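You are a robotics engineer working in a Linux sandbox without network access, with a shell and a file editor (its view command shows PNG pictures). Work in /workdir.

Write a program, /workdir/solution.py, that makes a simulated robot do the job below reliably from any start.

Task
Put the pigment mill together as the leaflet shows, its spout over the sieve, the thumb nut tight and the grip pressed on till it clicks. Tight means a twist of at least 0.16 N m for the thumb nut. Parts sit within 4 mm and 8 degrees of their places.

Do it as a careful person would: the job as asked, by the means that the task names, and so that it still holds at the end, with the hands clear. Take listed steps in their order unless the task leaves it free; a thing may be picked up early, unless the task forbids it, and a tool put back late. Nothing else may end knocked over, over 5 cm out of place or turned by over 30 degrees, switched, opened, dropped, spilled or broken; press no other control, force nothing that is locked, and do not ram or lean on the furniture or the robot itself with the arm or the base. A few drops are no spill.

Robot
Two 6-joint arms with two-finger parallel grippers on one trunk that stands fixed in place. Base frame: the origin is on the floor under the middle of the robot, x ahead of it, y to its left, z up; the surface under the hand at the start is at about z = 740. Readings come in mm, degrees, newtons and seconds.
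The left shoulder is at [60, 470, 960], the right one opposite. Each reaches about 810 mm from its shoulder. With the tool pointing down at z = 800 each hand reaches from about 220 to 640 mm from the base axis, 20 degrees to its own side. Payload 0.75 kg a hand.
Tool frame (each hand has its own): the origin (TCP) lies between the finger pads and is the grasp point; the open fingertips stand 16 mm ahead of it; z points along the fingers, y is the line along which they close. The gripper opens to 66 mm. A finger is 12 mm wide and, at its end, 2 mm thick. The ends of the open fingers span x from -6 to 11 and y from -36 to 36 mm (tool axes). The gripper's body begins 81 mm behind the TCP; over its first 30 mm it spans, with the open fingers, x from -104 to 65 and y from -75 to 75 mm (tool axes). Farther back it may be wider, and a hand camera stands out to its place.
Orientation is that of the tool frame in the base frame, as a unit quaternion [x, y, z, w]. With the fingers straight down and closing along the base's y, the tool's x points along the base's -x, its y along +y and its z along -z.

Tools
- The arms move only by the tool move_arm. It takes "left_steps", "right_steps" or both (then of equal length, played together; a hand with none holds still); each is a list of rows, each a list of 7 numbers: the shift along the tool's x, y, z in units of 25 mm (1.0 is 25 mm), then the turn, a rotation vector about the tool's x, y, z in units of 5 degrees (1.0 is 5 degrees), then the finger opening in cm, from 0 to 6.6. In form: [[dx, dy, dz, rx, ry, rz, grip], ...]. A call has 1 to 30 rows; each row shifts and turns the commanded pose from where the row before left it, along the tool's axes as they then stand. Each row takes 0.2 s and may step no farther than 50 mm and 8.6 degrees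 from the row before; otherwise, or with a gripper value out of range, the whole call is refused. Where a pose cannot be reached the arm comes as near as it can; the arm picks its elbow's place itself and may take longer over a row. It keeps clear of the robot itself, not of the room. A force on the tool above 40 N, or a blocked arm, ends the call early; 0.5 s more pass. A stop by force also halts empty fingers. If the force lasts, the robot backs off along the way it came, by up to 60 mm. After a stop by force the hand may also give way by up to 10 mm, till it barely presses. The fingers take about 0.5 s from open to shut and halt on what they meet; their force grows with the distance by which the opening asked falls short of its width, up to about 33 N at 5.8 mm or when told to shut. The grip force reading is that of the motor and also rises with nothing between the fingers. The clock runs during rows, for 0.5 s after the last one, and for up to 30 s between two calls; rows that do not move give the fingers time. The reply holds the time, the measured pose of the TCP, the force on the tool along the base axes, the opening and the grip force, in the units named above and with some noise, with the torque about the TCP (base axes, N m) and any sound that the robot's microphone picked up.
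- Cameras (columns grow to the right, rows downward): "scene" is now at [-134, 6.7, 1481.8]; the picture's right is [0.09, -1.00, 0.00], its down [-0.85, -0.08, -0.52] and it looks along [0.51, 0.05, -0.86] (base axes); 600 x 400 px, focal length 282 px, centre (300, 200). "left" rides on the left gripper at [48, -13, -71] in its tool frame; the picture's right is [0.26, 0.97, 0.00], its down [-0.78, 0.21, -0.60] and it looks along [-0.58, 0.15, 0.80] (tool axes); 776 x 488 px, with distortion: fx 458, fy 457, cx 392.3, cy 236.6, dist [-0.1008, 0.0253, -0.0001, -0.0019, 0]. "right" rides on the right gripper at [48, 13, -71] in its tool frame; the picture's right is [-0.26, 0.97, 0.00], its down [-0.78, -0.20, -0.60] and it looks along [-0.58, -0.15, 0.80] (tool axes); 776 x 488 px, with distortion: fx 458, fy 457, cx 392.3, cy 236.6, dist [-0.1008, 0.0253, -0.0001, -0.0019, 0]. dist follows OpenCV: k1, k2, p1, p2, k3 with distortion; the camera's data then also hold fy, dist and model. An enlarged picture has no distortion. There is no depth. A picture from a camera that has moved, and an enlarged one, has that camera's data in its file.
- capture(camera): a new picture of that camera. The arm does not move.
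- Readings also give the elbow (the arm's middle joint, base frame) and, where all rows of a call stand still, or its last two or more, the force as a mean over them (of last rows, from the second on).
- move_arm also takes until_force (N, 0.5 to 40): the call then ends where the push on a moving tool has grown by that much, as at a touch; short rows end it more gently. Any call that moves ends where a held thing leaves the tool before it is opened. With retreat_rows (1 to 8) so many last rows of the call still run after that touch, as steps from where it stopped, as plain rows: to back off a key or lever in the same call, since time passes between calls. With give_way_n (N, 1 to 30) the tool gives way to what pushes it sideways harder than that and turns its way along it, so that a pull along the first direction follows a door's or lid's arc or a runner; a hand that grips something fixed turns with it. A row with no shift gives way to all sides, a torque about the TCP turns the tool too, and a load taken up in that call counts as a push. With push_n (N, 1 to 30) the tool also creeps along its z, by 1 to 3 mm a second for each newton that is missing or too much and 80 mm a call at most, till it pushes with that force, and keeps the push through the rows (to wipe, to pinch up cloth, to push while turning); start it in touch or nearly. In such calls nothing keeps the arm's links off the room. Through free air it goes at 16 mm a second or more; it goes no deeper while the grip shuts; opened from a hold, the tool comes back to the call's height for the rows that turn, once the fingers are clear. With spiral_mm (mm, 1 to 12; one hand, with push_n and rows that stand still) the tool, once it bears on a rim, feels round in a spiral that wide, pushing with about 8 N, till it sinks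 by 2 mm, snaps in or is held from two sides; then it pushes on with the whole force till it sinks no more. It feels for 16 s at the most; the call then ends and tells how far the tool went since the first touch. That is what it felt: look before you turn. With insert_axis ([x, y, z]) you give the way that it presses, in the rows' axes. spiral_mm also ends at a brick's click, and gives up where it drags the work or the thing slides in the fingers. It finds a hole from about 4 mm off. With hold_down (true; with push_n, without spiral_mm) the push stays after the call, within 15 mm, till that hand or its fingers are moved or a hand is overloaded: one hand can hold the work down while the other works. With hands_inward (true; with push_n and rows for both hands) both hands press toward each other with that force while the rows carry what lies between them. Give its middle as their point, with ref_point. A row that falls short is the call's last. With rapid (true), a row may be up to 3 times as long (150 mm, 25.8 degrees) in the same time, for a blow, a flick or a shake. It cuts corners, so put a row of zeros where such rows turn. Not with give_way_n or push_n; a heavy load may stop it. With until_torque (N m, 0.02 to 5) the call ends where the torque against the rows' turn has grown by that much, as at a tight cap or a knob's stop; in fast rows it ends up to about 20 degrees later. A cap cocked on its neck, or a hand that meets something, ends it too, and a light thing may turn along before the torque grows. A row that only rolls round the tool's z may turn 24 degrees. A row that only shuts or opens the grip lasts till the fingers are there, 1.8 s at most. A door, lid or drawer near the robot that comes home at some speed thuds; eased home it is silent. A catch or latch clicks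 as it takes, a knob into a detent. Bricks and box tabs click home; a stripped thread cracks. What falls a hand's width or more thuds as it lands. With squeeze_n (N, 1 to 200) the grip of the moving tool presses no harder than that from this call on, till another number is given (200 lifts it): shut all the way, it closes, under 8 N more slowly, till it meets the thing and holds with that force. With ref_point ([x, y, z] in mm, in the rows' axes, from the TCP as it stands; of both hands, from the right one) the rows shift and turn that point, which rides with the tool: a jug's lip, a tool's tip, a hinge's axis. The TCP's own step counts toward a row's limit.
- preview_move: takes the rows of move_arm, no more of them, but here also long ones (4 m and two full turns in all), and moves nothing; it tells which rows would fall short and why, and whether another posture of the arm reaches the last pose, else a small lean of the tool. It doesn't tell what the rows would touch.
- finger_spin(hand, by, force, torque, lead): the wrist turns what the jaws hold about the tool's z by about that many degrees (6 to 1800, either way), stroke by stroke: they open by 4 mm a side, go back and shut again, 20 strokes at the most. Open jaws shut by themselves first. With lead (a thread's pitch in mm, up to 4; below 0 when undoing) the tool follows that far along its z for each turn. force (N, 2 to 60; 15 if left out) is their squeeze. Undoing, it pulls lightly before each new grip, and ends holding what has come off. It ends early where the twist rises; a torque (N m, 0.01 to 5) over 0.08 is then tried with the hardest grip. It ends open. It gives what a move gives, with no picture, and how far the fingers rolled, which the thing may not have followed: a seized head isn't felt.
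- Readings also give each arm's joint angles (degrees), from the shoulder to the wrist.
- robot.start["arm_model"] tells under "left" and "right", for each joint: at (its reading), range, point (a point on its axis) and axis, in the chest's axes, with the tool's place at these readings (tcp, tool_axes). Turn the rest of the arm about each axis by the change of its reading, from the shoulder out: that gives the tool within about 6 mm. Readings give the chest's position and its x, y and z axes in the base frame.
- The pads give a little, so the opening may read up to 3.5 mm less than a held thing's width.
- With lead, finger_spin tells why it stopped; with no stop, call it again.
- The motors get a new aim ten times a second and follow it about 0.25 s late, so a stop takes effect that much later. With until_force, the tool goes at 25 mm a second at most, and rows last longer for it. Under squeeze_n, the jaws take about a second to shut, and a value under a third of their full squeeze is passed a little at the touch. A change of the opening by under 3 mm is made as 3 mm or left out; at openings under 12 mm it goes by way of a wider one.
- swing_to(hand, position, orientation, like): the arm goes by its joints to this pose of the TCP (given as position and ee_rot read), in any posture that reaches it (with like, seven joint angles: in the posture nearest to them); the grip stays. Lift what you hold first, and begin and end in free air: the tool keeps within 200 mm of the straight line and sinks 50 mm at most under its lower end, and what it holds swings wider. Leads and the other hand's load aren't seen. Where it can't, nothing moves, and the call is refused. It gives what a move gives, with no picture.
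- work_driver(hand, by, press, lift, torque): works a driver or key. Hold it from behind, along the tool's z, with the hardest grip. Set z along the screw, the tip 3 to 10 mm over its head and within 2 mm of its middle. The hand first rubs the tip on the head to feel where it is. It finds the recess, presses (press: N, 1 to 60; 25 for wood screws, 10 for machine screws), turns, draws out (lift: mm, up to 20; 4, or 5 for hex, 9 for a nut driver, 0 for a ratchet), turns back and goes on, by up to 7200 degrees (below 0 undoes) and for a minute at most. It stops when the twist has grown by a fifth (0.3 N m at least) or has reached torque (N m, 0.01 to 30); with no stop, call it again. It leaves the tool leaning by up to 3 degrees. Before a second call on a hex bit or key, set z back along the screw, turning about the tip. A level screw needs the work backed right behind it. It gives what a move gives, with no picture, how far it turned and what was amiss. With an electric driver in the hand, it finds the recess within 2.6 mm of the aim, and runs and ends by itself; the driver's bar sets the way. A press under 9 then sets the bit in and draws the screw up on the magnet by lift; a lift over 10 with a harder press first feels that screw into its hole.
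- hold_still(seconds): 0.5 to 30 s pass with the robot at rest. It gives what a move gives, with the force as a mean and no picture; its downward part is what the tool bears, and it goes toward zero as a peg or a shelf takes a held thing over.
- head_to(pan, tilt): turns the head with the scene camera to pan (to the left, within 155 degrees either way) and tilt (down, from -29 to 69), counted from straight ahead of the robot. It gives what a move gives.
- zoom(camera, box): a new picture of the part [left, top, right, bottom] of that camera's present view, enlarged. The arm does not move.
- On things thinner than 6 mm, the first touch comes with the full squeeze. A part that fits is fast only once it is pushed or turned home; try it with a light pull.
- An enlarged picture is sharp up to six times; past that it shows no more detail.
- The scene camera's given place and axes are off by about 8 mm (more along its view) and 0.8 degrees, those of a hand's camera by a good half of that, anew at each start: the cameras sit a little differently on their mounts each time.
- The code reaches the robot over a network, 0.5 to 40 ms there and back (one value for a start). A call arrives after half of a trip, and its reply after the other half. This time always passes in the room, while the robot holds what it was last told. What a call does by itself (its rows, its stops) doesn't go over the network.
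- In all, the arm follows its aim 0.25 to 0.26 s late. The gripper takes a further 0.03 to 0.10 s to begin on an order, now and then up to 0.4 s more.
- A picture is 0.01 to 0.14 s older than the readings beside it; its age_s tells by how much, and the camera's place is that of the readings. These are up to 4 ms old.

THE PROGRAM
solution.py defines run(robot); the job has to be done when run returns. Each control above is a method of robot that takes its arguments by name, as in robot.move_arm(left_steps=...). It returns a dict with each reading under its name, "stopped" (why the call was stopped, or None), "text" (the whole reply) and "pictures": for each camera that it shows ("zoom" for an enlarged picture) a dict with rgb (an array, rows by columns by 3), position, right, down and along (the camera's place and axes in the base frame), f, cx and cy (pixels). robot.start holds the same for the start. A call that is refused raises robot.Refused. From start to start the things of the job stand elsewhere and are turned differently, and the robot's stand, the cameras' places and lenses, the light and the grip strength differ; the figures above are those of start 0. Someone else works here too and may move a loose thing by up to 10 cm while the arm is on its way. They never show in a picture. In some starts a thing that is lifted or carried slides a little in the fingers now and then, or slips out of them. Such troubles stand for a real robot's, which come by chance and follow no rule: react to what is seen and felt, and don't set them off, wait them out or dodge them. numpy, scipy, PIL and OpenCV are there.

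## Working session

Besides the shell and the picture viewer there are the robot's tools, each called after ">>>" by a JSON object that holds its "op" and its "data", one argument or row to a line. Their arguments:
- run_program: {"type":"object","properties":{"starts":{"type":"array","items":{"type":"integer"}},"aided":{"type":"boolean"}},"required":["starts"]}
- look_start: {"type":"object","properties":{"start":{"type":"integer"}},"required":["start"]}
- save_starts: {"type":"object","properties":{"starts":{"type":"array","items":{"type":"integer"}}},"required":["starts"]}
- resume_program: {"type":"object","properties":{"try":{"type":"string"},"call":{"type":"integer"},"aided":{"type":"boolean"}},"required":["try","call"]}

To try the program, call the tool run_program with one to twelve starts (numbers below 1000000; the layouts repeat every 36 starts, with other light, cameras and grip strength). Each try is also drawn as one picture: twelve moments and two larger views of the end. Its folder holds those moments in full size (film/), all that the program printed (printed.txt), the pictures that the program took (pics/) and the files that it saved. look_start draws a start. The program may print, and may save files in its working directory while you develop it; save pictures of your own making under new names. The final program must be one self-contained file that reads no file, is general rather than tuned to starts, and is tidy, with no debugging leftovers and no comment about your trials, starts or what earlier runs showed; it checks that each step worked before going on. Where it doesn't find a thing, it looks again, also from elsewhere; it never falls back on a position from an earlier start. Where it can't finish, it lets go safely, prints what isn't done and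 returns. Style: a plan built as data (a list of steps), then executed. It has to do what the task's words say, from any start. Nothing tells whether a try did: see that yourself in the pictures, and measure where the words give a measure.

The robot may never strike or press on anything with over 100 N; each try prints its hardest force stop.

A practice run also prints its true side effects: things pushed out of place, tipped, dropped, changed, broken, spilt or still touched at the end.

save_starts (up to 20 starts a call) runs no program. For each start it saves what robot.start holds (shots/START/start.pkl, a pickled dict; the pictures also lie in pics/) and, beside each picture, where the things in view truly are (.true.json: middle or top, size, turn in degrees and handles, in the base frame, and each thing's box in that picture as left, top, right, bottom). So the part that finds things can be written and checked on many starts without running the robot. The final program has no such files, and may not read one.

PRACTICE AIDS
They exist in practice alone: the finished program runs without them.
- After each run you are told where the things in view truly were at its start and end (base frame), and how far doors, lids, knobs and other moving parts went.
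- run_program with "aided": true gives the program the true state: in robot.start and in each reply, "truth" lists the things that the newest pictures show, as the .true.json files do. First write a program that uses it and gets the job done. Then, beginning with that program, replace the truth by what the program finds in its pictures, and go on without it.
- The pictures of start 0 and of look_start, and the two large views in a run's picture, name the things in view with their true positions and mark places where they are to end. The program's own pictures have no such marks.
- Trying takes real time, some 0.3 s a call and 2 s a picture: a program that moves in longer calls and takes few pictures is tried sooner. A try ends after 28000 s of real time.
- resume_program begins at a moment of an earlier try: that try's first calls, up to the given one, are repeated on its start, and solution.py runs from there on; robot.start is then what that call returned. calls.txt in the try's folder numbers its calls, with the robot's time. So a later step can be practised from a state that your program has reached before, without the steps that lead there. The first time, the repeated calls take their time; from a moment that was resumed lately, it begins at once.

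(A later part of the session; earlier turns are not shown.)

```bash
cd /workdir && sed -n 1040,1440p solution.py
```

```text
DETOUR = 4.0
BETWEEN_HANDS = (350.0, 0.0)
SKEWS = (0, -7, 7)
Move = namedtuple("Move", "arm tool grasp opening target last")


def clearance(points, radii, things, cap=30.0):
    """For each set of points with radii, the least room between them and the things."""
    least = np.full(len(points), cap)
    low, high = (points - radii[:, None]).min(1) - cap, (points + radii[:, None]).max(1) + cap
    for thing in things:
        corners = apply(thing.world, thing.shape.corners)
        first, last = corners.min(0), corners.max(0)
        sets = np.flatnonzero(((low < last) & (high > first)).all(1))
        outside = np.maximum(first - points[sets], points[sets] - last).max(2) - radii
        rows, columns = np.nonzero(outside < least[sets, None])
        if len(rows):
            room = thing.shape.clearance(apply(inv(thing.world), points[sets[rows], columns])) - radii[columns]
            np.minimum.at(least, sets[rows], room)
    return least


def backed_off(arm, tool):
    """The tool's pose drawn back along the fingers, less far where the arm would have to stretch."""
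    tools = np.array([tool @ shift(z=-back) for back in np.linspace(BACK_OFF, 0, 12)])
    elbows = arm.joints_for(tools)[:, 2]
    return tools[np.argmax(elbows >= min(LOWEST[2] + 4, elbows.max()))]


class Station:
    """A pose in which a part can be taken or left, with what each grasp costs there.

    A part that is taken with skewed fingers rights itself between them. In a tight place, they are opened less."""

    def __init__(self, arms, part, T, things, rises=(LIFT,), turn=0.0, skews=(0,), tight=False):
        self.part, self.T, self.things, self.rises = part, T, things, rises
        self.opening = min(part.opening, part.width + 7) if tight else part.opening
        floor = min(apply(T, part.shape.corners)[:, 2].min(), TABLE_HEIGHT + BOARD_THICKNESS) - BOARD_THICKNESS * (len(skews) > 1)
        self.costs, self.by_kind, self.checked = {}, {}, set()
        pads = shift(z=part.pad)
        self.tools = np.vstack([T @ part.grasps @ pads @ rx(skew) @ inv(pads) for skew in skews])
        self.kinds = np.tile(part.kinds, len(skews))
        handicaps = np.concatenate([part.grasp_costs + 0.3 * abs(skew) for skew in skews]) + 3 * np.abs(self.tools[:, 2, 1])
        tilts = np.degrees(np.arccos(np.clip(-self.tools[:, 2, 2], -1, 1)))
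        for arm in arms:
            lowest = (self.tools[:, 2, :3] @ arm.tool.shape.corners.T).min(1) + self.tools[:, 2, 3]
            usable = np.flatnonzero((lowest > floor + 7) & (tilts < 100))
            usable = usable[np.isfinite(strain(arm.joints_for(self.tools[usable])))]
            tools = self.tools[usable]
            ends = [tools, tools @ shift(z=-BACK_OFF), lifted(tools, rises[-1])] + [T @ rz(turn) @ inv(T) @ tools] * bool(turn)
            q = np.array([arm.joints_for(tools) for tools in ends])
            costs = np.full(len(self.tools), np.inf)
            costs[usable] = strain(q).max(0) + np.where(np.ptp(q, axis=0).max(1) > 40 + 2 * abs(turn), np.inf, 0)
            self.set_costs(arm, costs + handicaps + 0.6 * (tilts / 45) ** 2)

    def set_costs(self, arm, costs):
        self.costs[arm], self.by_kind[arm] = costs, np.full(self.kinds.max() + 1, np.inf)
        np.minimum.at(self.by_kind[arm], self.kinds, costs)

    def check(self, arm):
        """Adds the cost of coming near other things."""
        self.checked.add(arm)
        here = Frame(self.T, shape=self.part.shape)
        sweeps = [(shift(z=-back), 0, self.opening, self.things + [here]) for back in (0, 15, 35, BACK_OFF)]
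        sweeps += [(np.eye(4), rise, self.part.width, self.things) for rise in self.rises]
        costs, room = self.costs[arm], np.full(len(self.tools), np.inf)
        for back, rise, opening, things in sweeps:
            left = np.flatnonzero((costs < 12) & (room > 0))
            for some in np.array_split(left, len(left) // 200 + 1) if len(left) else ():
                q = arm.joints_for(lifted(self.tools[some] @ back, rise))
                room[some] = np.minimum(room[some], clearance(*arm.feelers(q, opening), things, cap=5.0))
        self.set_costs(arm, np.where((costs < 12) & (room > 0), costs + 2 * (1 - np.minimum(room, 5) / 5) ** 2, np.inf))

    def best(self, arm, kind):
        """The tool's pose for the best grasp of a kind, and that grasp in the part's frame."""
        i = np.where(self.kinds == kind, self.costs[arm], np.inf).argmin()
        return self.tools[i], self.part.grasps[i % len(self.part.grasps)]


def best_leg(start, end):
    """(cost, arm, kind of grasp) for taking a part from one station to another."""
    options = []
    for arm in start.costs:
        total = start.by_kind[arm] + end.by_kind[arm]
        options.append((total.min(), arm, total.argmin()))
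    return min(options, key=lambda option: option[0])


def best_route(routes):
    """The cheapest of these lists of stations, as (cost, stations, legs)."""
    while routes:
        legs = [[best_leg(a, b) for a, b in zip(route, route[1:])] for route in routes]
        costs = [sum(leg[0] for leg in own) + DETOUR * (len(own) - 1) for own in legs]
        i = int(np.argmin(costs))
        unchecked = [(station, leg[1]) for j, leg in enumerate(legs[i]) for station in routes[i][j:j + 2]
                     if leg[1] not in station.checked]
        if not unchecked or not np.isfinite(costs[i]):
            return costs[i], routes[i], legs[i]
        station, arm = unchecked[0]
        station.check(arm)
        routes = [route for route, cost in zip(routes, costs) if np.isfinite(cost)]
    return np.inf, [], []


class Bench:
    """What is known of the work place."""

    def __init__(self, link):
        self.link, self.arms, self.parts = link, link.arms, mill_parts()
        self.stand = Frame(np.eye(4), shape=stand_shape())
        self.board = Frame(np.eye(4), shape=board_shape())
        self.brackets = Frame(np.eye(4), self.board, bracket_shape())
        self.leaflet = Frame(shift(25, 140, -BOARD_THICKNESS), self.board, leaflet_shape(290))
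        table = Shape().solid(box(150, 1100, -1200, 1200, 600, TABLE_HEIGHT))
        self.deck = Frame(np.eye(4), shape=Shape().solid(box(-400, 200, -580, 580, 600, 835)))
        self.fixtures = [Frame(np.eye(4), shape=table), self.deck]
        self.random = np.random.default_rng(0)

    def other(self, arm):
        return self.arms[arm is self.arms[0]]

    def obstacles(self, *without):
        return self.fixtures + [part for part in self.parts.values() if part.found and part not in without]

    def clutter(self, part):
        """What stands on the table and on the board, besides the part."""
        return [thing for thing in self.obstacles(part)[1:] if thing is not self.board]

    def coming(self, part):
        """The parts that are still to go on the mill before this one, where they will be."""
        earlier = itertools.takewhile(lambda other: other is not part, self.parts.values())
        return [Frame(other.seat, self.stand, other.shape) for other in earlier if not other.seated]

    def solids(self):
        """All that can hide something from a camera."""
        parts = [part for part in self.parts.values() if part.found]
        return [self.stand, self.board, self.leaflet, *parts, *self.arms[0].bodies(), *self.arms[1].bodies()]

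    def seat(self, part):
        """Where the part is to end, going by the part that locates it."""
        base = self.parts.get(part.base)
        if base is not None and base.seated:
            return base.world @ inv(base.seat) @ part.seat
        return self.stand.world @ part.seat

    def height(self, part):
        return (inv(self.seat(part)) @ part.world)[2, 3]

    def offset(self, part):
        """How far a part is off its seat: (mm, degrees)."""
        miss = gap(part.world, part.nearest(self.seat(part)))
        return norm(miss[:3]), norm(miss[3:])

    def askew(self, part):
        """By how much a part on the spindle is turned against the stand, as seen at the crank's pin."""
        return heading(-apply(inv(part.nearest(self.stand.world @ part.seat)) @ part.world, (*PIN, 0)))

    def over_seat(self, part):
        return norm((self.seat(part)[:3, 3] - part.centre)[:2]) < 20 and self.height(part) > -10

    def rise(self, part):
        """How far a part has to be lifted to be free."""
        return max(part.clear + 12 - self.height(part), 5) if self.over_seat(part) else LIFT

    def set_seated(self, part):
        """Takes the part to be on its seat, turned as it was last seen."""
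        seat = self.stand.world @ part.seat
        yaw = wrap(twist(inv(seat) @ part.world), part.symmetry) if part.symmetry else 0
        part.T = inv(self.stand.world) @ self.seat(part) if part.name == "grip" else part.seat @ rz(yaw)
        part.parent, part.seated = self.stand, True

    def set_loose(self, part):
        part.T, part.parent, part.seated = part.world, None, False

    def stages(self, part, lying, every, count=10):
        """Free poses on the board, upright or lying, at every 30 degrees of this much turn."""
        posture = ry(90) @ pose(-part.middle) if lying else np.eye(4)
        posture = lifted(posture, -apply(posture, part.shape.corners)[:, 2].min())
        radius = max(part.girth, part.height / 2)
        inset = min(radius + 15, 42)
        low, high = BOARD.min(0) + inset, BOARD.max(0) - inset
        grid = np.stack(np.meshgrid(np.arange(low[0], high[0], 20), np.arange(low[1], high[1], 15)), -1).reshape(-1, 2)
        spots = apply(self.board.world, at_height(grid, 0))
        things = self.clutter(part) + self.coming(part)
        room = clearance(spots[:, None] + 4 * UP, np.array([radius]), things, cap=30.0)
        chosen = []
        for i in np.argsort(norm(spots[:, :2] - BETWEEN_HANDS, axis=1) / 10 - room):
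            if room[i] > 12 and all(norm(spots[i] - other) > 75 for other in chosen):
                chosen.append(spots[i])
        poses = np.array([pose(spot) @ rz(yaw) @ posture for spot in chosen[:count] for yaw in range(0, max(every, 1), 30)]).reshape(-1, 4, 4)
        points = part.shape.skin @ np.swapaxes(poses[:, :3, :3], 1, 2) + poses[:, None, :3, 3]
        return poses[clearance(points, np.zeros(points.shape[1]), things, cap=12.0) > 10]

    def easiest(self, arm, tools, costs, opening, things, push=(0, 0, 0)):
        """The cost and index of the best of these tool poses that can be reached from above, and pushed on from."""
        ends = np.array([arm.joints_for(pose(step) @ tools) for step in ((0, 0, 0), LIFT * UP, push, push + LIFT * UP)])
        costs = costs + strain(ends).max(0) + np.where(np.ptp(ends, axis=0).max(1) > 40, np.inf, 0)
        fixed = [thing for thing in things if getattr(thing, "seated", True)]
        for i in np.argsort(costs)[:np.isfinite(costs).sum()]:
            if all(clearance(*arm.feelers(q, opening), near, cap=2.0).min() > 0 for q, near in ((ends[:2, i], things), (ends[2:, i], fixed))):
                return costs[i], i
        return np.inf, 0

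    def resting_place(self, arm):
        """Where an arm can put down what it holds."""
        part = arm.held
        upright, lying = (self.stages(part, lying, 360) for lying in (False, True))
        options = [(T, 1 if part.name == "grip" else 0) for T in upright]
        options += [(T @ rz(twist(inv(T) @ part.world) + roll), 0 if part.name == "grip" else 20) for T in lying for roll in (-45, 0, 45)]
        if part.taken_from is not None:
            options.append((part.taken_from, 2))
        places, costs = np.array([T for T, _ in options]).reshape(-1, 4, 4), np.array([cost for _, cost in options])
        costs = costs + norm(places[:, :3, 3] - part.centre, axis=1) / 100
        cost, i = self.easiest(arm, places @ inv(part.T), costs, part.opening, self.obstacles(part))
        if not np.isfinite(cost):
            raise Trouble(f"no place to put the {part.name} down")
        return places[i]

    def best_press(self, part):
        """The arm, and its pose in the part's frame, for pressing on the part's top with shut fingers."""
        turns = list(itertools.product(range(0, 360, 15), range(-50, 51, 10)))
        touches = np.array([shift(z=part.height) @ tool_turn(azimuth, tilt) @ shift(-2 - 5 * np.sign(tilt), 0, -16) for azimuth, tilt in turns])
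        costs = (np.array(turns)[:, 1] / 25) ** 2
        cost, i, arm = min(((*self.easiest(arm, part.world @ touches, costs, 0, self.obstacles(part)), arm) for arm in self.arms),
                           key=lambda option: option[0])
        if not np.isfinite(cost):
            raise Trouble(f"no hand can press on the {part.name}")
        return arm, touches[i]

    def next_move(self, part, turn=0.0, aside=False, tight=False):
        """The first leg of the best way to bring a part to its seat and turn it there, directly or by way of the board.

        With aside, the way has to lead over the board. Returns None if no hand can take the part."""
        things = self.obstacles(part)
        later = things + self.coming(part)
        here = Station(self.arms, part, part.world, things, (self.rise(part),), skews=SKEWS, tight=tight)
        seats = [Station(self.arms, part, self.seat(part) @ rz(yaw), later, (part.clear / 2, part.clear + 10), turn)
                 for yaw in ((0, 10, 20) if turn else (0,))]
        direct = [] if aside else [[here, seat] for seat in seats]
        (cost, stations, legs), stages = best_route(direct), []
        for lying in [True] if part.name == "grip" or lean(part.world) > 140 else [False, True][:1 + (lean(part.world) > 40)]:
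            if cost > (DETOUR + 9 if stages else DETOUR + 1):
                stages += [Station(self.arms, part, T, later) for T in self.stages(part, lying, 360 if lying else part.symmetry)
                           if not aside or norm(apply(T, part.middle) - part.centre) > 60]
                cost, stations, legs = best_route(direct + [[here, stage, seat] for stage in stages for seat in seats])
        if not np.isfinite(cost):
            cost, stations, legs = best_route([[here, stage] for stage in stages if norm(gap(here.T, stage.T)) > 90])
        if not np.isfinite(cost):
            return None if tight else self.next_move(part, turn, aside, tight=True)
        _, arm, kind = legs[0]
        tool, grasp = here.best(arm, kind)
        return Move(arm, tool, grasp, here.opening, stations[1].best(arm, kind)[0] @ inv(grasp), stations[1] in seats)

    def grasp_cost(self, part, T, things):
        """What the best grasp costs for a part that lies at this pose among these things."""
        station = Station(self.arms, part, T, things, skews=SKEWS)
        for arm in self.arms:
            station.check(arm)
        return min(costs.min() for costs in station.costs.values())

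    def badly_placed(self, part):
        """Whether a loose part may roll off the table, or will be hard to take once the mill has grown."""
        points = apply(inv(self.board.world) @ part.world, part.shape.corners)
        if lean(part.world) > 45 and ground(points).min() < 0:
            return True
        things = self.obstacles(part)
        return (norm((part.centre - self.stand.world[:3, 3])[:2]) < 220
                and self.grasp_cost(part, part.world, things + self.coming(part)) > self.grasp_cost(part, part.world, things) + 3)

    def hindrances(self, part):
        """The loose parts without which this one could be taken."""
        near = [other for other in self.parts.values() if other.found and not other.seated and 0 < norm(other.centre - part.centre) < 170]
        return [other for other in near if np.isfinite(self.grasp_cost(part, part.world, self.obstacles(part, other)))]

    def best_shove(self, part):
        """How shut fingers can push a part to where it can be taken: the arm, its first pose and the shift."""
        skin, things, options = apply(part.world, part.shape.skin), self.obstacles(part), []
        turns = list(itertools.product(range(0, 360, 20), range(0, 61, 10), range(0, 360, 90)))
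        hands = np.array([tool_turn(azimuth, tilt) @ rz(roll) @ shift(-2, 0, -16) for azimuth, tilt, roll in turns])
        for azimuth, length in itertools.product(range(0, 360, 30), (35, 80)):
            way = rz(azimuth)[:3, 0]
            track = skin + np.linspace(8, length, 6)[:, None, None] * way + 3 * UP
            end = pose(way * length) @ part.world
            if (clearance(track, np.zeros(len(skin)), self.clutter(part) + [self.board]).min() < 0
                    or apply(inv(self.board.world), track)[..., 1].min() < TABLE_FRONT + 30):
                continue
            back = part.centre + way * (((skin - part.centre) @ way).min() - 9)
            tools = pose((*back[:2], skin[:, 2].min() + 7)) @ hands
            for arm in self.arms:
                cost, i = self.easiest(arm, tools, np.zeros(len(tools)), 0, things + [part], way * (length + 9))
                if np.isfinite(cost):
                    options.append((cost + self.grasp_cost(part, end, things) + length / 50, arm, tools[i], way * (length + 9)))
        cost, *shove = min(options, key=lambda option: option[0], default=(np.inf,))
        if not np.isfinite(cost):
            raise Trouble(f"no hand can get at the {part.name}")
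        return shove

    def turnable(self, arm, part, tools):
        """Which of a row of tool poses, a few degrees apart round the part, the arm can pass through."""
        q = arm.joints_for(tools)
        good = (strain(q) < 1.3) & (np.abs(np.diff(q, axis=0, prepend=q[:1])).max(1) < 14)
        if good.any():
            good[good] = clearance(*arm.feelers(q[good], part.opening), self.obstacles(part), cap=3.0) > 2
        return good

    def best_stroke(self, part, handy):
        """The arm, the grasp to begin with and the angle of the longest clockwise stroke for a part on the spindle."""
        strokes, foot = [], lifted(self.seat(part), THREAD_START / 2)
        for arm, tilt in itertools.product(self.arms, np.arange(-45, 61, 3.75)):
            grasps = np.array([grasp_at(part.hold, azimuth, tilt, part.pad) for azimuth in range(720, 0, -5)])
            ends = np.flatnonzero(np.diff(np.r_[0, self.turnable(arm, part, foot @ grasps), 0])).reshape(-1, 2)
            strokes += [(arm, grasps[first], 5.0 * (last - 1 - first)) for first, last in ends]
        arm, grasp, angle = max(strokes, key=lambda s: s[2] * (1.15 if s[0] is handy else 1), default=(None, None, 0))
        if angle < 25:
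            raise Trouble(f"no hand can turn the {part.name}")
        return arm, grasp, min(angle, 210.0)

    def viewpoints(self, arm, target, distances, tilts, margin, extra=()):
        """Postures that show the target just beyond the fingers: joint angles and lines of sight."""
        eye, sight = arm.camera.T[:3, 3], unit((-0.44, -0.11 * arm.side, 0.89))
        tools = np.array([pose(target) @ tool_turn(azimuth, tilt) @ pose(-eye - sight * distance)
                          for azimuth in range(0, 360, 15) for tilt in tilts for distance in distances])
        q = arm.joints_for(tools)
        keep = strain(q) < 2
        if keep.any():
            keep[keep] = clearance(*arm.feelers(q[keep], WIDE_OPEN), self.obstacles() + list(extra), cap=margin + 1.0) > margin
        return q[keep], tools[keep, :3, :3] @ sight

    def way(self, arm, goal, margin):
        """Joint postures that lead the arm, with what it holds, to the goal; none if no way is found."""
        things = self.obstacles(arm.held) + self.other(arm).bodies()
        load = None if arm.held is None else apply(arm.held.T, arm.held.shape.corners)
        opening = max(arm.width, arm.opening)
        ends = np.array([arm.q, goal])
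        tips = arm.tool_at(ends)[:, :3, 3]

        def room(q):
            return clearance(*arm.feelers(q, opening, load), things, cap=margin + 1.0)

        slack = room(ends) - 1

        def free(q):
            away = norm(arm.tool_at(q)[:, None, :3, 3] - tips, axis=2)
            return room(q) >= np.minimum((slack + 0.15 * away).min(1), margin)

        def open_between(a, b):
            return free(np.linspace(a, b, int(np.abs(a - b) @ (9, 8, 7, 4, 4, 2) / 22) + 3)).all()

        if open_between(*ends):
            return [goal]
        raised = np.array([arm.joints_for(lifted(arm.tool_at(q), rise)) for q in ends for rise in (30, 70, 130, 200)])
        blends = ends[0] + self.random.uniform(-0.1, 1.1, (70, 1)) * (ends[1] - ends[0])
        scatter = self.random.normal((0, -10, -5, 0, 0, 0), (12, 10, 12, 12, 14, 15), (70, 6))
        beside = ends.repeat(12, 0) + self.random.normal(0, 4, (24, 6))
        nodes = np.clip(np.vstack([raised, blends + scatter, beside, PARKED]), LOWEST, HIGHEST)
        nodes = np.vstack([ends, nodes[free(nodes)]])
        places = arm.tool_at(nodes)[:, :3, 3]
        lengths = norm(places[:, None] - places, axis=2) + 1.5 * norm(nodes[:, None] - nodes, axis=2) + 60
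        known = set()
        for _ in range(250):
            before = dijkstra(lengths, indices=1, return_predecessors=True)[1]
            if before[0] < 0:
                break
            chain = [0]
            while chain[-1] != 1:
                chain.append(before[chain[-1]])
            for a, b in zip(chain, chain[1:]):
                if (a, b) not in known and not open_between(nodes[a], nodes[b]):
                    lengths[a, b] = lengths[b, a] = 0
                    break
                known.add((a, b))
            else:
                return list(nodes[chain[1:]])
        return []

    def travel(self, arm, goal, margin=18.0):
        arm.trim = np.eye(4)
        if not within_reach(goal):
            raise Trouble(f"the {arm.name} arm cannot reach that")
        if np.abs(goal - arm.q).max() > 1.5:
            corners = self.way(arm, goal, margin) or self.way(arm, goal, 0.6 * margin) or self.way(arm, goal, 4.0)
            if not corners:
                raise Trouble(f"no free way for the {arm.name} arm")
            arm.run(corners, pace=1.0 if arm.held is None else 0.7)

    def reach(self, arm, tool):
        arm.trim = np.eye(4)
        self.travel(arm, arm.joints_for(tool))

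    def park(self, arm):
        if np.abs(arm.q - PARKED).max() > 3:
            self.travel(arm, PARKED, margin=30.0)
            arm.take_stock()

    def park_both(self):
        """Parks the arms, first the one that is farther from the mill."""
        for arm in sorted(self.arms, key=lambda arm: -norm((arm.tool.T - self.stand.world)[:2, 3])):
            self.park(arm)


# ----------------------------------------------------------------------------
```

```bash
cd /workdir && sed -n 1440,1860p solution.py
```

```text
# ----------------------------------------------------------------------------
# Finding the stand and the parts
# ----------------------------------------------------------------------------


SURROUNDS = 135.0


class Search:
    """Looks for loose parts in one view: for patches that stand out from the wood, then for the parts' edges there."""

    CELL = 2.5

    def __init__(self, bench, view):
        self.bench, self.view, self.eye = bench, view, view.frame.world[:3, 3]
        lines = (np.arange(low - SURROUNDS, high + SURROUNDS, self.CELL) for low, high in zip(BOARD.min(0), BOARD.max(0)))
        grid = np.insert(np.stack(np.meshgrid(*lines), -1), 2, 8, -1)
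        self.points = apply(bench.board.world, grid)
        pixels = view.pixels(self.points)
        self.tones, self.seen = view.sample(view.tones, pixels), view.inside(pixels)
        beyond = (np.abs(grid[..., :2] - BOARD.mean(0)) - np.ptp(BOARD, axis=0) / 2).max(-1)
        grain = median_filter(self.tones[:, ::4], size=(1, 31, 1)).repeat(4, 1)[:, :grid.shape[1]]
        oddness = (((self.tones - grain) / (0.2, 0.04, 0.06)) ** 2).sum(-1)
        self.oddness = oddness / (1 + oddness)
        near = self.seen & (beyond < 40)
        bare = (self.tones - (ground(grid) < 0)[..., None] * TABLE_TONE)[near][::7]
        bare = bare[visible_from(self.eye, self.points[near][::7], self.screens())]
        self.board_tone = np.median(bare, axis=0) if len(bare) else np.median(view.tones[::9, ::9], axis=(0, 1)) - TABLE_TONE

    def screens(self, part=None):
        return [thing for thing in self.bench.solids() + [self.bench.deck, self.bench.brackets] if thing not in (part, self.bench.board)]

    def likeness(self, tones, part):
        """How much more like the part than like the board or the table these tones are, from 0 to 1."""
        def like(tone, spread):
            return np.exp(-0.5 * (((tones - self.board_tone - tone) / spread) ** 2).sum(-1))

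        own = like(TONES[part.name], (0.55 if part.name in SHINE else 0.38, 0.045, 0.07) + np.abs(TONES[part.name]) * (0, 0.12, 0.15))
        return own / (own + 2 * like(0, (0.5, 0.028, 0.04)) + 2 * like(TABLE_TONE, (0.5, 0.03, 0.06)) + 0.1)

    def blobs(self, part, count):
        """The points at which a patch of the part's size stands out most, the more so if it has its colour."""
        like = self.likeness(self.tones, part) * (0.5 + self.oddness) + self.oddness * (0.7 if part.name in SHINE else 0.1)
        like = np.float32(like * self.seen)
        some = np.nonzero(like > 0.05)
        like[some] *= visible_from(self.eye, self.points[some], self.screens(part))
        size = int((max(part.girth, part.height / 2) + 4) / self.CELL)
        disc = cv2.getStructuringElement(cv2.MORPH_ELLIPSE, (2 * size + 1,) * 2)
        contrast = cv2.filter2D(cv2.GaussianBlur(like, (0, 0), 1.5), -1, disc / disc.sum()) - 0.8 * cv2.GaussianBlur(like, (0, 0), 1.8 * size)
        peaks = contrast >= cv2.dilate(contrast, disc)
        peaks &= contrast > 0.025
        return self.points[peaks][np.argsort(-contrast[peaks])[:count]]

    def postures(self, part, point, step):
        """The ways in which a part may lie at a point, each with a handicap for being unusual."""
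        rolls = part.name == "grip"
        upright = [(rz(yaw), 0.05 * rolls) for yaw in range(0, max(part.symmetry, 1), step)]
        if part.on_mill:
            tipped = [(turn(15 * hinge) @ R, 0.03) for R, _ in upright[::3] for hinge in at_height(polygon(1, 6), 0)]
            return [(R, 0.0) for R, _ in upright] + tipped
        lying = [(rz(yaw) @ rx(90), 0.04 * (not rolls)) for yaw in range(0, 360, 18)]
        postures = upright + lying + [(R @ rx(180), 0.07) for R, _ in upright]
        steepest = np.degrees(np.arcsin(min(BOARD_THICKNESS / part.girth, 0.7)))
        board = self.bench.board.world
        for axis, side in itertools.product((0, 1), (-1, 1)):
            if abs(side * apply(inv(board), point)[axis] - (side * BOARD[:, axis]).max()) < max(part.radius, part.height) + 15:
                hinge = np.cross(UP, board[:3, axis] * side) * steepest
                postures += [(turn(hinge * share) @ R, 0.01) for R, _ in (lying if rolls else upright) for share in (0.5, 0.85)]
        return postures

    def leanings(self, part):
        """The ways in which a part may lean on something else."""
        sides, tilts = (6, (20, 45)) if part.symmetry == 360 else (10, (15, 32, 50, 68))
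        turned = [rz(yaw) @ rx(flip) for yaw in range(0, max(part.symmetry, 1), 30) for flip in (0, 180)[:1 + (part.symmetry < 360)]]
        return [(turn(tilt * hinge) @ R, 0.03 + 0.05 * (R[2, 2] < 0)) for R in turned for tilt in tilts for hinge in at_height(polygon(1, sides), 0)]

    def let_rest(self, part):
        """Moves a part along the line of sight till it lies on the ground, or over its seat if it is on the mill."""
        ray = part.centre - self.eye
        if part.on_mill:
            off = (self.bench.seat(part)[:3, 3] - part.centre)[:2]
            part.T = pose(ray * (off @ ray[:2]) / (ray[:2] @ ray[:2] + 0.01 * ray @ ray)) @ part.T
            return
        moves = np.outer(np.arange(-50, 50, 0.7), ray / ray[2])
        points = apply(inv(self.bench.board.world), apply(part.T, part.shape.skin) + moves[:, None])
        part.T = pose(moves[((points[..., 2] - ground(points)).min(1) > -0.7).argmax()]) @ part.T

    def shown(self, part, points):
        """The tones at those of the points that are in view."""
        pixels = self.view.pixels(points)
        keep = self.view.inside(pixels) & visible_from(self.eye, points, self.screens(part))
        return self.view.sample(self.view.tones, pixels[:, None])[keep, 0]

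    def share_in_view(self, part):
        return len(self.shown(part, apply(part.world, part.shape.skin))) / len(part.shape.skin)

    def refine(self, part):
        """Refines a part's pose; returns how well its edges and its colour match."""
        view, things = self.view, self.screens(part) + [self.bench.board]
        coarse = view.f[0] / norm(part.centre - self.eye) * np.array([4, 2.5, 1.5])
        fit([(view, part)], {part: (3, 3, 3, 5, 5, 5)}, things, coarse.round(), most=200)
        self.let_rest(part)
        edges = fit([(view, part)], {part: (2, 2, 0.5, 2, 2, 2)}, things, (3, 2), most=200)[0][0]
        skin = apply(part.T, part.shape.skin)
        middle, rim = skin.mean(0), skin[ConvexHull(view.pixels(skin), qhull_options="QJ").vertices]
        inner, outer = self.shown(part, middle + 0.8 * (skin - middle)), self.shown(part, middle + 1.35 * (rim - middle))
        if len(inner) < 0.25 * len(skin) or not len(outer) or (part.on_mill and self.bench.height(part) < -4):
            return 0.0
        colour = self.likeness(inner, part).mean() - max(self.likeness(outer, part).mean() - 0.3, 0)
        return edges * min(0.4 + SHINE.get(part.name, 0) + 1.2 * colour, 1) * min(0.7 + 0.5 * len(inner) / len(skin), 1)

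    def match_near(self, part, point, reach, postures=None):
        """The best (score, pose) for a part whose middle is within reach mm of a point."""
        view, things, trials, results = self.view, self.screens(part), [], [(0.0, part.T)]
        pixel, pixels = view.pixels(point), reach * view.f[0] / norm(point - self.eye)
        for R, handicap in postures or self.postures(part, point, 15):
            part.T = pose(point) @ R @ pose(-part.middle)
            for score, _, offset in matches(view, part, things, pixels, step=4 if reach > 5 else 2):
                trials.append((score - handicap, handicap, pose(level_point(view, pixel + offset, point[2]) - point) @ part.T))
        for _, handicap, T in sorted(trials, key=lambda trial: -trial[0])[:5]:
            part.T = T
            self.let_rest(part)
            score = self.refine(part) - handicap
            results.append((score * 0.8 ** sum(norm(part.centre - place) < 15 for place in part.missed_at), part.T))
        return max(results, key=lambda result: result[0])

    def find(self, part, wanted, least=0.5):
        """Looks for a part all over the view. One that is wanted now may have dropped onto the mill or onto something else."""
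        known, results = part.T, [(0.0, part.T, False)]
        part.on_mill = wanted
        for height in sorted({0, part.entry, part.clear}) if wanted else ():
            results.append((*self.match_near(part, apply(self.bench.seat(part), part.middle + height * UP), 14), True))
        part.on_mill = False
        points = self.blobs(part, 8)
        crowded = clearance(points[:, None], np.array([max(part.radius, part.height / 2)]), self.bench.clutter(part)) < 15
        for point, postures in [(point, None) for point in points] + [(point, self.leanings(part)) for point in points[crowded][:3 * wanted]]:
            if max(result[0] for result in results) < 0.7:
                results.append((*self.match_near(part, point, 6 + 0.7 * part.radius, postures), False))
        score, T, part.on_mill = max(results, key=lambda result: result[0])
        if score > 0.4:
            point = apply(T, part.middle)
            postures = self.postures(part, point, 5) + [(turn(8 * hinge) @ pose(R=T[:3, :3]), 0.03) for hinge in at_height(polygon(1, 6), 0)]
            score, T = max((score, T), self.match_near(part, point, 4, postures), key=lambda result: result[0])
        part.found = score > least
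        part.T = T if part.found else known

    def confirm(self, part):
        """Whether a part still lies about where it was, or is hidden there."""
        known = part.T
        if self.share_in_view(part) < 0.6:
            return True
        score, moved = self.refine(part), gap(known @ pose(part.middle), part.T @ pose(part.middle))
        if score < 0.55 or (norm(moved[:3]) < 4 and norm(moved[3:]) < 15):
            part.T = known
        return score >= 0.55


class Lookout:
    """Uses the head's camera to find the stand and the loose parts."""

    TILE = np.array([99, 66])

    def __init__(self, bench):
        self.bench, self.link, self.eye, self.wide = bench, bench.link, None, None

    def turn_head(self, pan, tilt):
        self.link.call("head_to", pan=float(pan), tilt=float(tilt))
        picture = self.link.picture("scene")
        self.eye = Frame(camera_pose(picture))
        self.wide = View(picture, self.eye)

    def enlarged(self, points):
        """A view of these points, pieced together from enlarged pictures."""
        pixels = self.wide.pixels(points)
        counts = np.minimum(np.ceil(np.ptp(pixels, axis=0) / self.TILE), self.wide.size // self.TILE).astype(int)
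        corner = np.clip(np.round((pixels.min(0) + pixels.max(0) - counts * self.TILE) / 2), 0, self.wide.size - counts * self.TILE)
        tiles = [[self.link.picture("scene", np.r_[corner + self.TILE * (i, j), corner + self.TILE * (i + 1, j + 1)])
                  for i in range(counts[0])] for j in range(counts[1])]
        picture = {**tiles[0][0], "rgb": np.vstack([np.hstack([tile["rgb"] for tile in row]) for row in tiles])}
        return View(picture, self.eye)

    def close_up(self, target):
        return self.enlarged(target + np.array([(-1, -1, 0), (1, 1, 0)]))

    def work_area(self):
        edge = BOARD + np.sign(BOARD) * SURROUNDS
        return apply(self.bench.board.world, np.vstack([at_height(edge, -BOARD_THICKNESS), at_height(edge, 30), (0, 0, 200)]))

    def guess_stand(self, view, yaws):
        """The likeliest poses of the board with the stand on it."""
        board, stand = self.bench.board, self.bench.stand
        height, guesses = TABLE_HEIGHT + BOARD_THICKNESS, []
        for x, y, yaw in itertools.product((400, 500, 600, 700), range(-300, 301, 100), yaws):
            board.T = stand.T = shift(x, y, height) @ rz(yaw)
            origin = view.pixels(stand.T[:3, 3])
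            reach = norm(view.pixels(stand.T[:3, 3] + (0, 65, 0)) - origin)
            scores = sum(share * slide(view, *outline(view, body, (), 3, 120)[1:], reach, 2)
                         for body, share in ((stand, 0.4), (self.bench.brackets, 0.4), (board, 0.2)))
            score, offset = best_shifts(scores, 2, 1)[0]
            guesses.append((score, pose(level_point(view, origin + offset, height)) @ rz(yaw)))
        return [T for _, T in sorted(guesses, key=lambda guess: -guess[0])[:3]]

    def fit_stand(self, view, reaches, depths=(0,)):
        """Corrects the head camera's pose by the stand and the board; returns how well they match."""
        bench, start, results = self.bench, self.eye.T, []
        bodies = [bench.stand, bench.brackets, bench.board]
        for depth in depths:
            self.eye.T = pose(depth * unit(bench.stand.T[:3, 3] - start[:3, 3])) @ start
            scores = fit([(view, body) for body in bodies], {self.eye: (15, 2.5)}, bodies, reaches, most=250)
            results.append((np.mean([score for score, _ in scores]), self.eye.T))
        score, self.eye.T = max(results, key=lambda result: result[0])
        return score

    def find_stand(self):
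        bench = self.bench
        for pan, tilt, spread in ((0, 50, 10), (0, 44, 40), (15, 50, 40), (-15, 50, 40)):
            self.turn_head(pan, tilt)
            told = self.eye.T
            corners = self.wide.pixels(box(300, 750, -550, 550, 750, 850))
            view = View(self.link.picture("scene", np.clip(np.r_[corners.min(0), corners.max(0)], 0, np.tile(self.wide.size, 2))), self.eye)
            for T in self.guess_stand(view, -90 + np.arange(-spread, spread + 1, 5)):
                bench.board.T, bench.stand.T, self.eye.T = T, T, told
                self.fit_stand(view, (8, 6, 4, 3, 2), depths=range(-45, 46, 15))
                close = self.enlarged(self.work_area())
                score = self.fit_stand(close, (10, 8, 6, 4, 2, 2), depths=(-8, 0, 8))
                if score > 0.55:
                    self.anchor(told)
                    bench.fixtures += [bench.board, bench.brackets, bench.stand, bench.leaflet, Frame(np.eye(4), bench.board, keep_out_shape())]
                    return
        raise Trouble("the stand was not found")

    def anchor(self, told):
        """Moves the camera and the stand together, level, to agree with the line that the camera is said to look along."""
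        step = gap(self.eye.T, told)
        step[:3] -= 0.9 * told[:3, 2] * step[2] / told[2, 2]
        move = nudge(self.eye.T, step * (1, 1, 0, 0, 0, 0.5)) @ inv(self.eye.T)
        for frame in (self.eye, self.bench.board, self.bench.stand):
            frame.T = move @ frame.T

    def find_leaflet(self):
        """Finds where the leaflet stands. If it is not seen, the whole strip behind the board is left to it."""
        view, board, results = self.wide, self.bench.board, []
        leaflet = Frame(np.eye(4), board, leaflet_shape())
        for x, yaw in itertools.product((-50, 50, 150), range(-15, 16, 5)):
            leaflet.T = shift(x, 160, -BOARD_THICKNESS) @ rz(yaw)
            foot = view.pixels(leaflet.world[:3, 3])
            for *_, offset in matches(view, leaflet, (), 20, step=2):
                leaflet.T[:3, 3] = apply(inv(board.world), level_point(view, foot + offset, TABLE_HEIGHT))
                results.append((fit([(view, leaflet)], {leaflet: (20, 20, 0.01, 0.01, 0.01, 4)}, (), (4, 3, 2))[0][0], leaflet.T))
        score, T = max(results, key=lambda result: result[0], default=(0, None))
        if score > 0.7:
            self.bench.leaflet.T, self.bench.leaflet.shape = T, leaflet.shape

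    def find_parts(self, wanted=None):
        """Looks again for each loose part that is not where it was. The wanted one may have dropped onto the mill."""
        search = Search(self.bench, self.enlarged(self.work_area()))
        for body, others in ((self.bench.board, [self.bench.brackets]), (self.bench.stand, [])):
            fit([(search.view, thing) for thing in [body] + others], {body: (1.5, 1.5, 0.01, 0.01, 0.01, 0.5)}, search.screens(), (6, 4, 2, 2))
        loose = sorted((part for part in self.bench.parts.values() if not part.seated), key=lambda part: -part.radius)
        for part in loose:
            part.found = part.found and search.confirm(part)
        for part in loose:
            if not part.found:
                search.find(part, part is wanted)


# ----------------------------------------------------------------------------
# The work
# ----------------------------------------------------------------------------

FIRST_STROKE = 40.0
TWIST = 0.27
SLIDES = (0, 6, 12, 18, -6, 24)
NUDGES = 4 * np.vstack([np.eye(3), -np.eye(3)])
GRIP_PUSHES = (6, 9, 12, 15)
TURNING = {"runner stone": 2.5, "crank": 1.3}  # by how many degrees each may be left askew


class Fitter:
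    def __init__(self, robot):
        self.link = Link(robot)
        self.bench = Bench(self.link)
        self.lookout = Lookout(self.bench)
        self.arms, self.parts = self.link.arms, self.bench.parts
        self.handy, self.tried, self.clicks_before = None, [], 0

    # Getting ready

    def survey(self):
        for arm in self.arms:
            arm.take_stock()
            self.bench.park(arm)
        self.lookout.find_stand()
        self.lookout.find_leaflet()
        self.lookout.find_parts()

    def find_camera(self, arm):
        """Finds where the hand's camera sits from the fingers' outlines."""
        pairs = []
        for opening in (WIDE_OPEN, 40, 16):
            arm.grip(opening, rest=3)
            view = arm.look()
            fingers = [Frame(finger.T, arm.tool, finger.shape) for finger in arm.fingers]
            if not pairs:
                outlines = [outline(view, finger, fingers)[1:] for finger in fingers]
                _, offset = best_shifts(slide(view, *map(np.concatenate, zip(*outlines)), 60, 4), 4, 1)[0]
                middle = view.pixels(arm.tool.T[:3, 3])
                arm.camera.T[:3, 3] += (view.ray(middle) - view.ray(middle + offset)) @ arm.tool.T[:3, :3] * 90
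            pairs += [(view, finger) for finger in fingers]
        fit(pairs, {arm.camera: (4, 0.3)}, reaches=(30, 20, 12, 8))
        scores = fit(pairs, {arm.camera: (2, 0.2)}, reaches=(4, 2, 2))
        arm.grip(WIDE_OPEN)
        return np.median([score for score, _ in scores]) > 0.6

    def sight_stand(self, arm):
        """Calibrates an arm by one more picture of the stand."""
        bench, view, things = self.bench, arm.look(), self.bench.solids()
        bodies, expected, results = [bench.stand, bench.brackets], arm.tool.T, []
        for _, middle, offset in matches(view, bench.stand, things, 40 if len(arm.sightings) > 1 else 110, count=3):
            arm.tool.T = expected
            swing_camera(view, arm.tool, middle, offset)
            fit([(view, body) for body in bodies], {arm.tool: (10, 3)}, things, (16, 12, 8, 6))
            scores = fit([(view, body) for body in bodies], {arm.tool: (5, 1.5)}, things, (4, 3, 2))
            results.append((np.average([s for s, _ in scores], weights=[n + 1 for _, n in scores]), arm.tool.T))
        score, arm.tool.T = max(results, key=lambda result: result[0], default=(0, expected))
        if score > 0.45:
            arm.calibrate(arm.tool.T, apply(bench.stand.world, (25, 0, 50)))
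        arm.tool.T = arm.tool_at(arm.q)

    def calibrate(self, side):
        arm = self.arms[side == "right"]
        bench, target = self.bench, apply(self.bench.stand.world, (25, 0, 50))
        postures, _ = bench.viewpoints(arm, target, (240, 300, 370), (-30, -15, 0, 15, 30), 40, bench.other(arm).bodies())
        postures = postures[np.abs(postures[:, 5]) < 100]
        visited, camera_found = [], False
        while len(arm.sightings) < 6:
            if len(visited) >= min(12, len(postures)):
                raise Trouble(f"the {arm.name} hand does not see the stand")
            if visited:
                novelty = norm((postures[:, None] - visited) * (3, 2, 1.5, 1, 1, 0.5), axis=2).min(1)
            else:
                novelty = -norm(postures[:, 3:] - (0, 70, 0), axis=1)
            visited.append(postures[novelty.argmax()])
            bench.travel(arm, visited[-1], margin=35.0)
            camera_found = camera_found or self.find_camera(arm)
            if camera_found:
                self.sight_stand(arm)
        bench.park(arm)

    def set_ready(self):
        """Moves each part that lies badly to a free place on the board."""
        self.lookout.find_parts()
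        for part in self.parts.values():
            if part.moves_left and part.found and self.bench.badly_placed(part):
                part.moves_left -= 1
                self.locate(part)
                self.set_aside(part)
                part.moves_left = 0

    # Taking a part

    def locate(self, part):
        """Looks over the loose parts with the head, and for this one with the hands if the head does not see it."""
        bench = self.bench
        bench.park_both()
        self.lookout.find_parts(part)
        places = apply(bench.board.world, at_height(list(itertools.product((-270, -50, 160, 370), (-190, 110))), 0))
        for place in sorted(places, key=lambda place: norm(place - part.centre)):
            if part.found:
                return
            options = [(strain(q) + 6 * sight[2], arm, q) for arm in self.arms
                       for q, sight in zip(*bench.viewpoints(arm, place, (300, 360), range(-30, 31, 15), 30))]
            if options:
                _, arm, q = min(options, key=lambda option: option[0])
                bench.park(bench.other(arm))
                arm.opening = WIDE_OPEN
                bench.travel(arm, q, margin=30.0)
                Search(bench, arm.look()).find(part, wanted=True, least=0.62)
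        if not part.found:
            raise Trouble(f"the {part.name} is nowhere to be seen")

    def spot(self, arm, part, reach):
        """Looks for a loose part within reach mm of where it is thought to lie. Returns how well it matches."""
        view, things = arm.look(), self.bench.solids()
        expected, centre = part.T, part.centre
        pixel, results = view.pixels(centre), [(0.0, expected)]

        def best_with(starts, reaches, handicap=0.0):
            for part.T in starts:
                fit([(view, part)], {part: (4, 4, 4 if part.on_mill else 1.5, 4, 4, 4)}, things, reaches)
                results.append((fit([(view, part)], {part: (2, 2, 1, 2, 2, 2)}, things, (4, 3, 2))[0][0] - handicap, part.T))
            return max(results, key=lambda result: result[0])

        found = matches(view, part, things, reach * view.f[0] / norm(centre - view.frame.world[:3, 3]), count=3)
        score, T = best_with([pose(level_point(view, pixel + offset, centre[2]) - centre) @ expected for *_, offset in found], (16, 10, 6))
        if score < 0.5:
            score, T = best_with([Search(self.bench, view).match_near(part, centre, reach)[1]], (6,))
        if 0.35 < score < 0.7:
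            score, T = best_with([pose(T[:3, 3] + step, expected[:3, :3]) for step in NUDGES], (12, 8, 6))
            if part.fallen and part.symmetry < 360:
                flipped = T @ pose(part.middle) @ rx(180) @ pose(-part.middle)
                score, T = best_with([pose(step) @ flipped for step in NUDGES], (12, 8, 6), handicap=0.07)
        part.T = T
        if score < 0.48:
            part.T, part.found = expected, False
            part.missed_at.append(centre)
            raise Trouble(f"the {part.name} is not where it was")
        return score

    def see_in_hand(self, arm, view=None):
        """Finds how the held part sits between the fingers, where it may have slid. Returns how well it matches."""
        part, view, things = arm.held, view or arm.look(), self.bench.solids()
        expected, results, R = part.T, [(0.0, 0.0, part.T)], arm.tool.T[:3, :3]
        in_view = max(len(outline(view, part, things)[0]), 1)
        pads = np.array([(x, side * arm.width / 2, z) for x in (-3, 7) for side in (-1, 1) for z in (0, 8, 16)])
        for slid in SLIDES:
            if max(result[0] for result in results) > 0.6:
                break
            part.T = start = pose(-slid * R[2] * (1, 0, 1)) @ expected
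            pixel, distance = view.pixels(part.centre), norm(part.centre - view.frame.world[:3, 3])
            for offset in [(0, 0)] + [offset for *_, offset in matches(view, part, things, 50, count=2)]:
```

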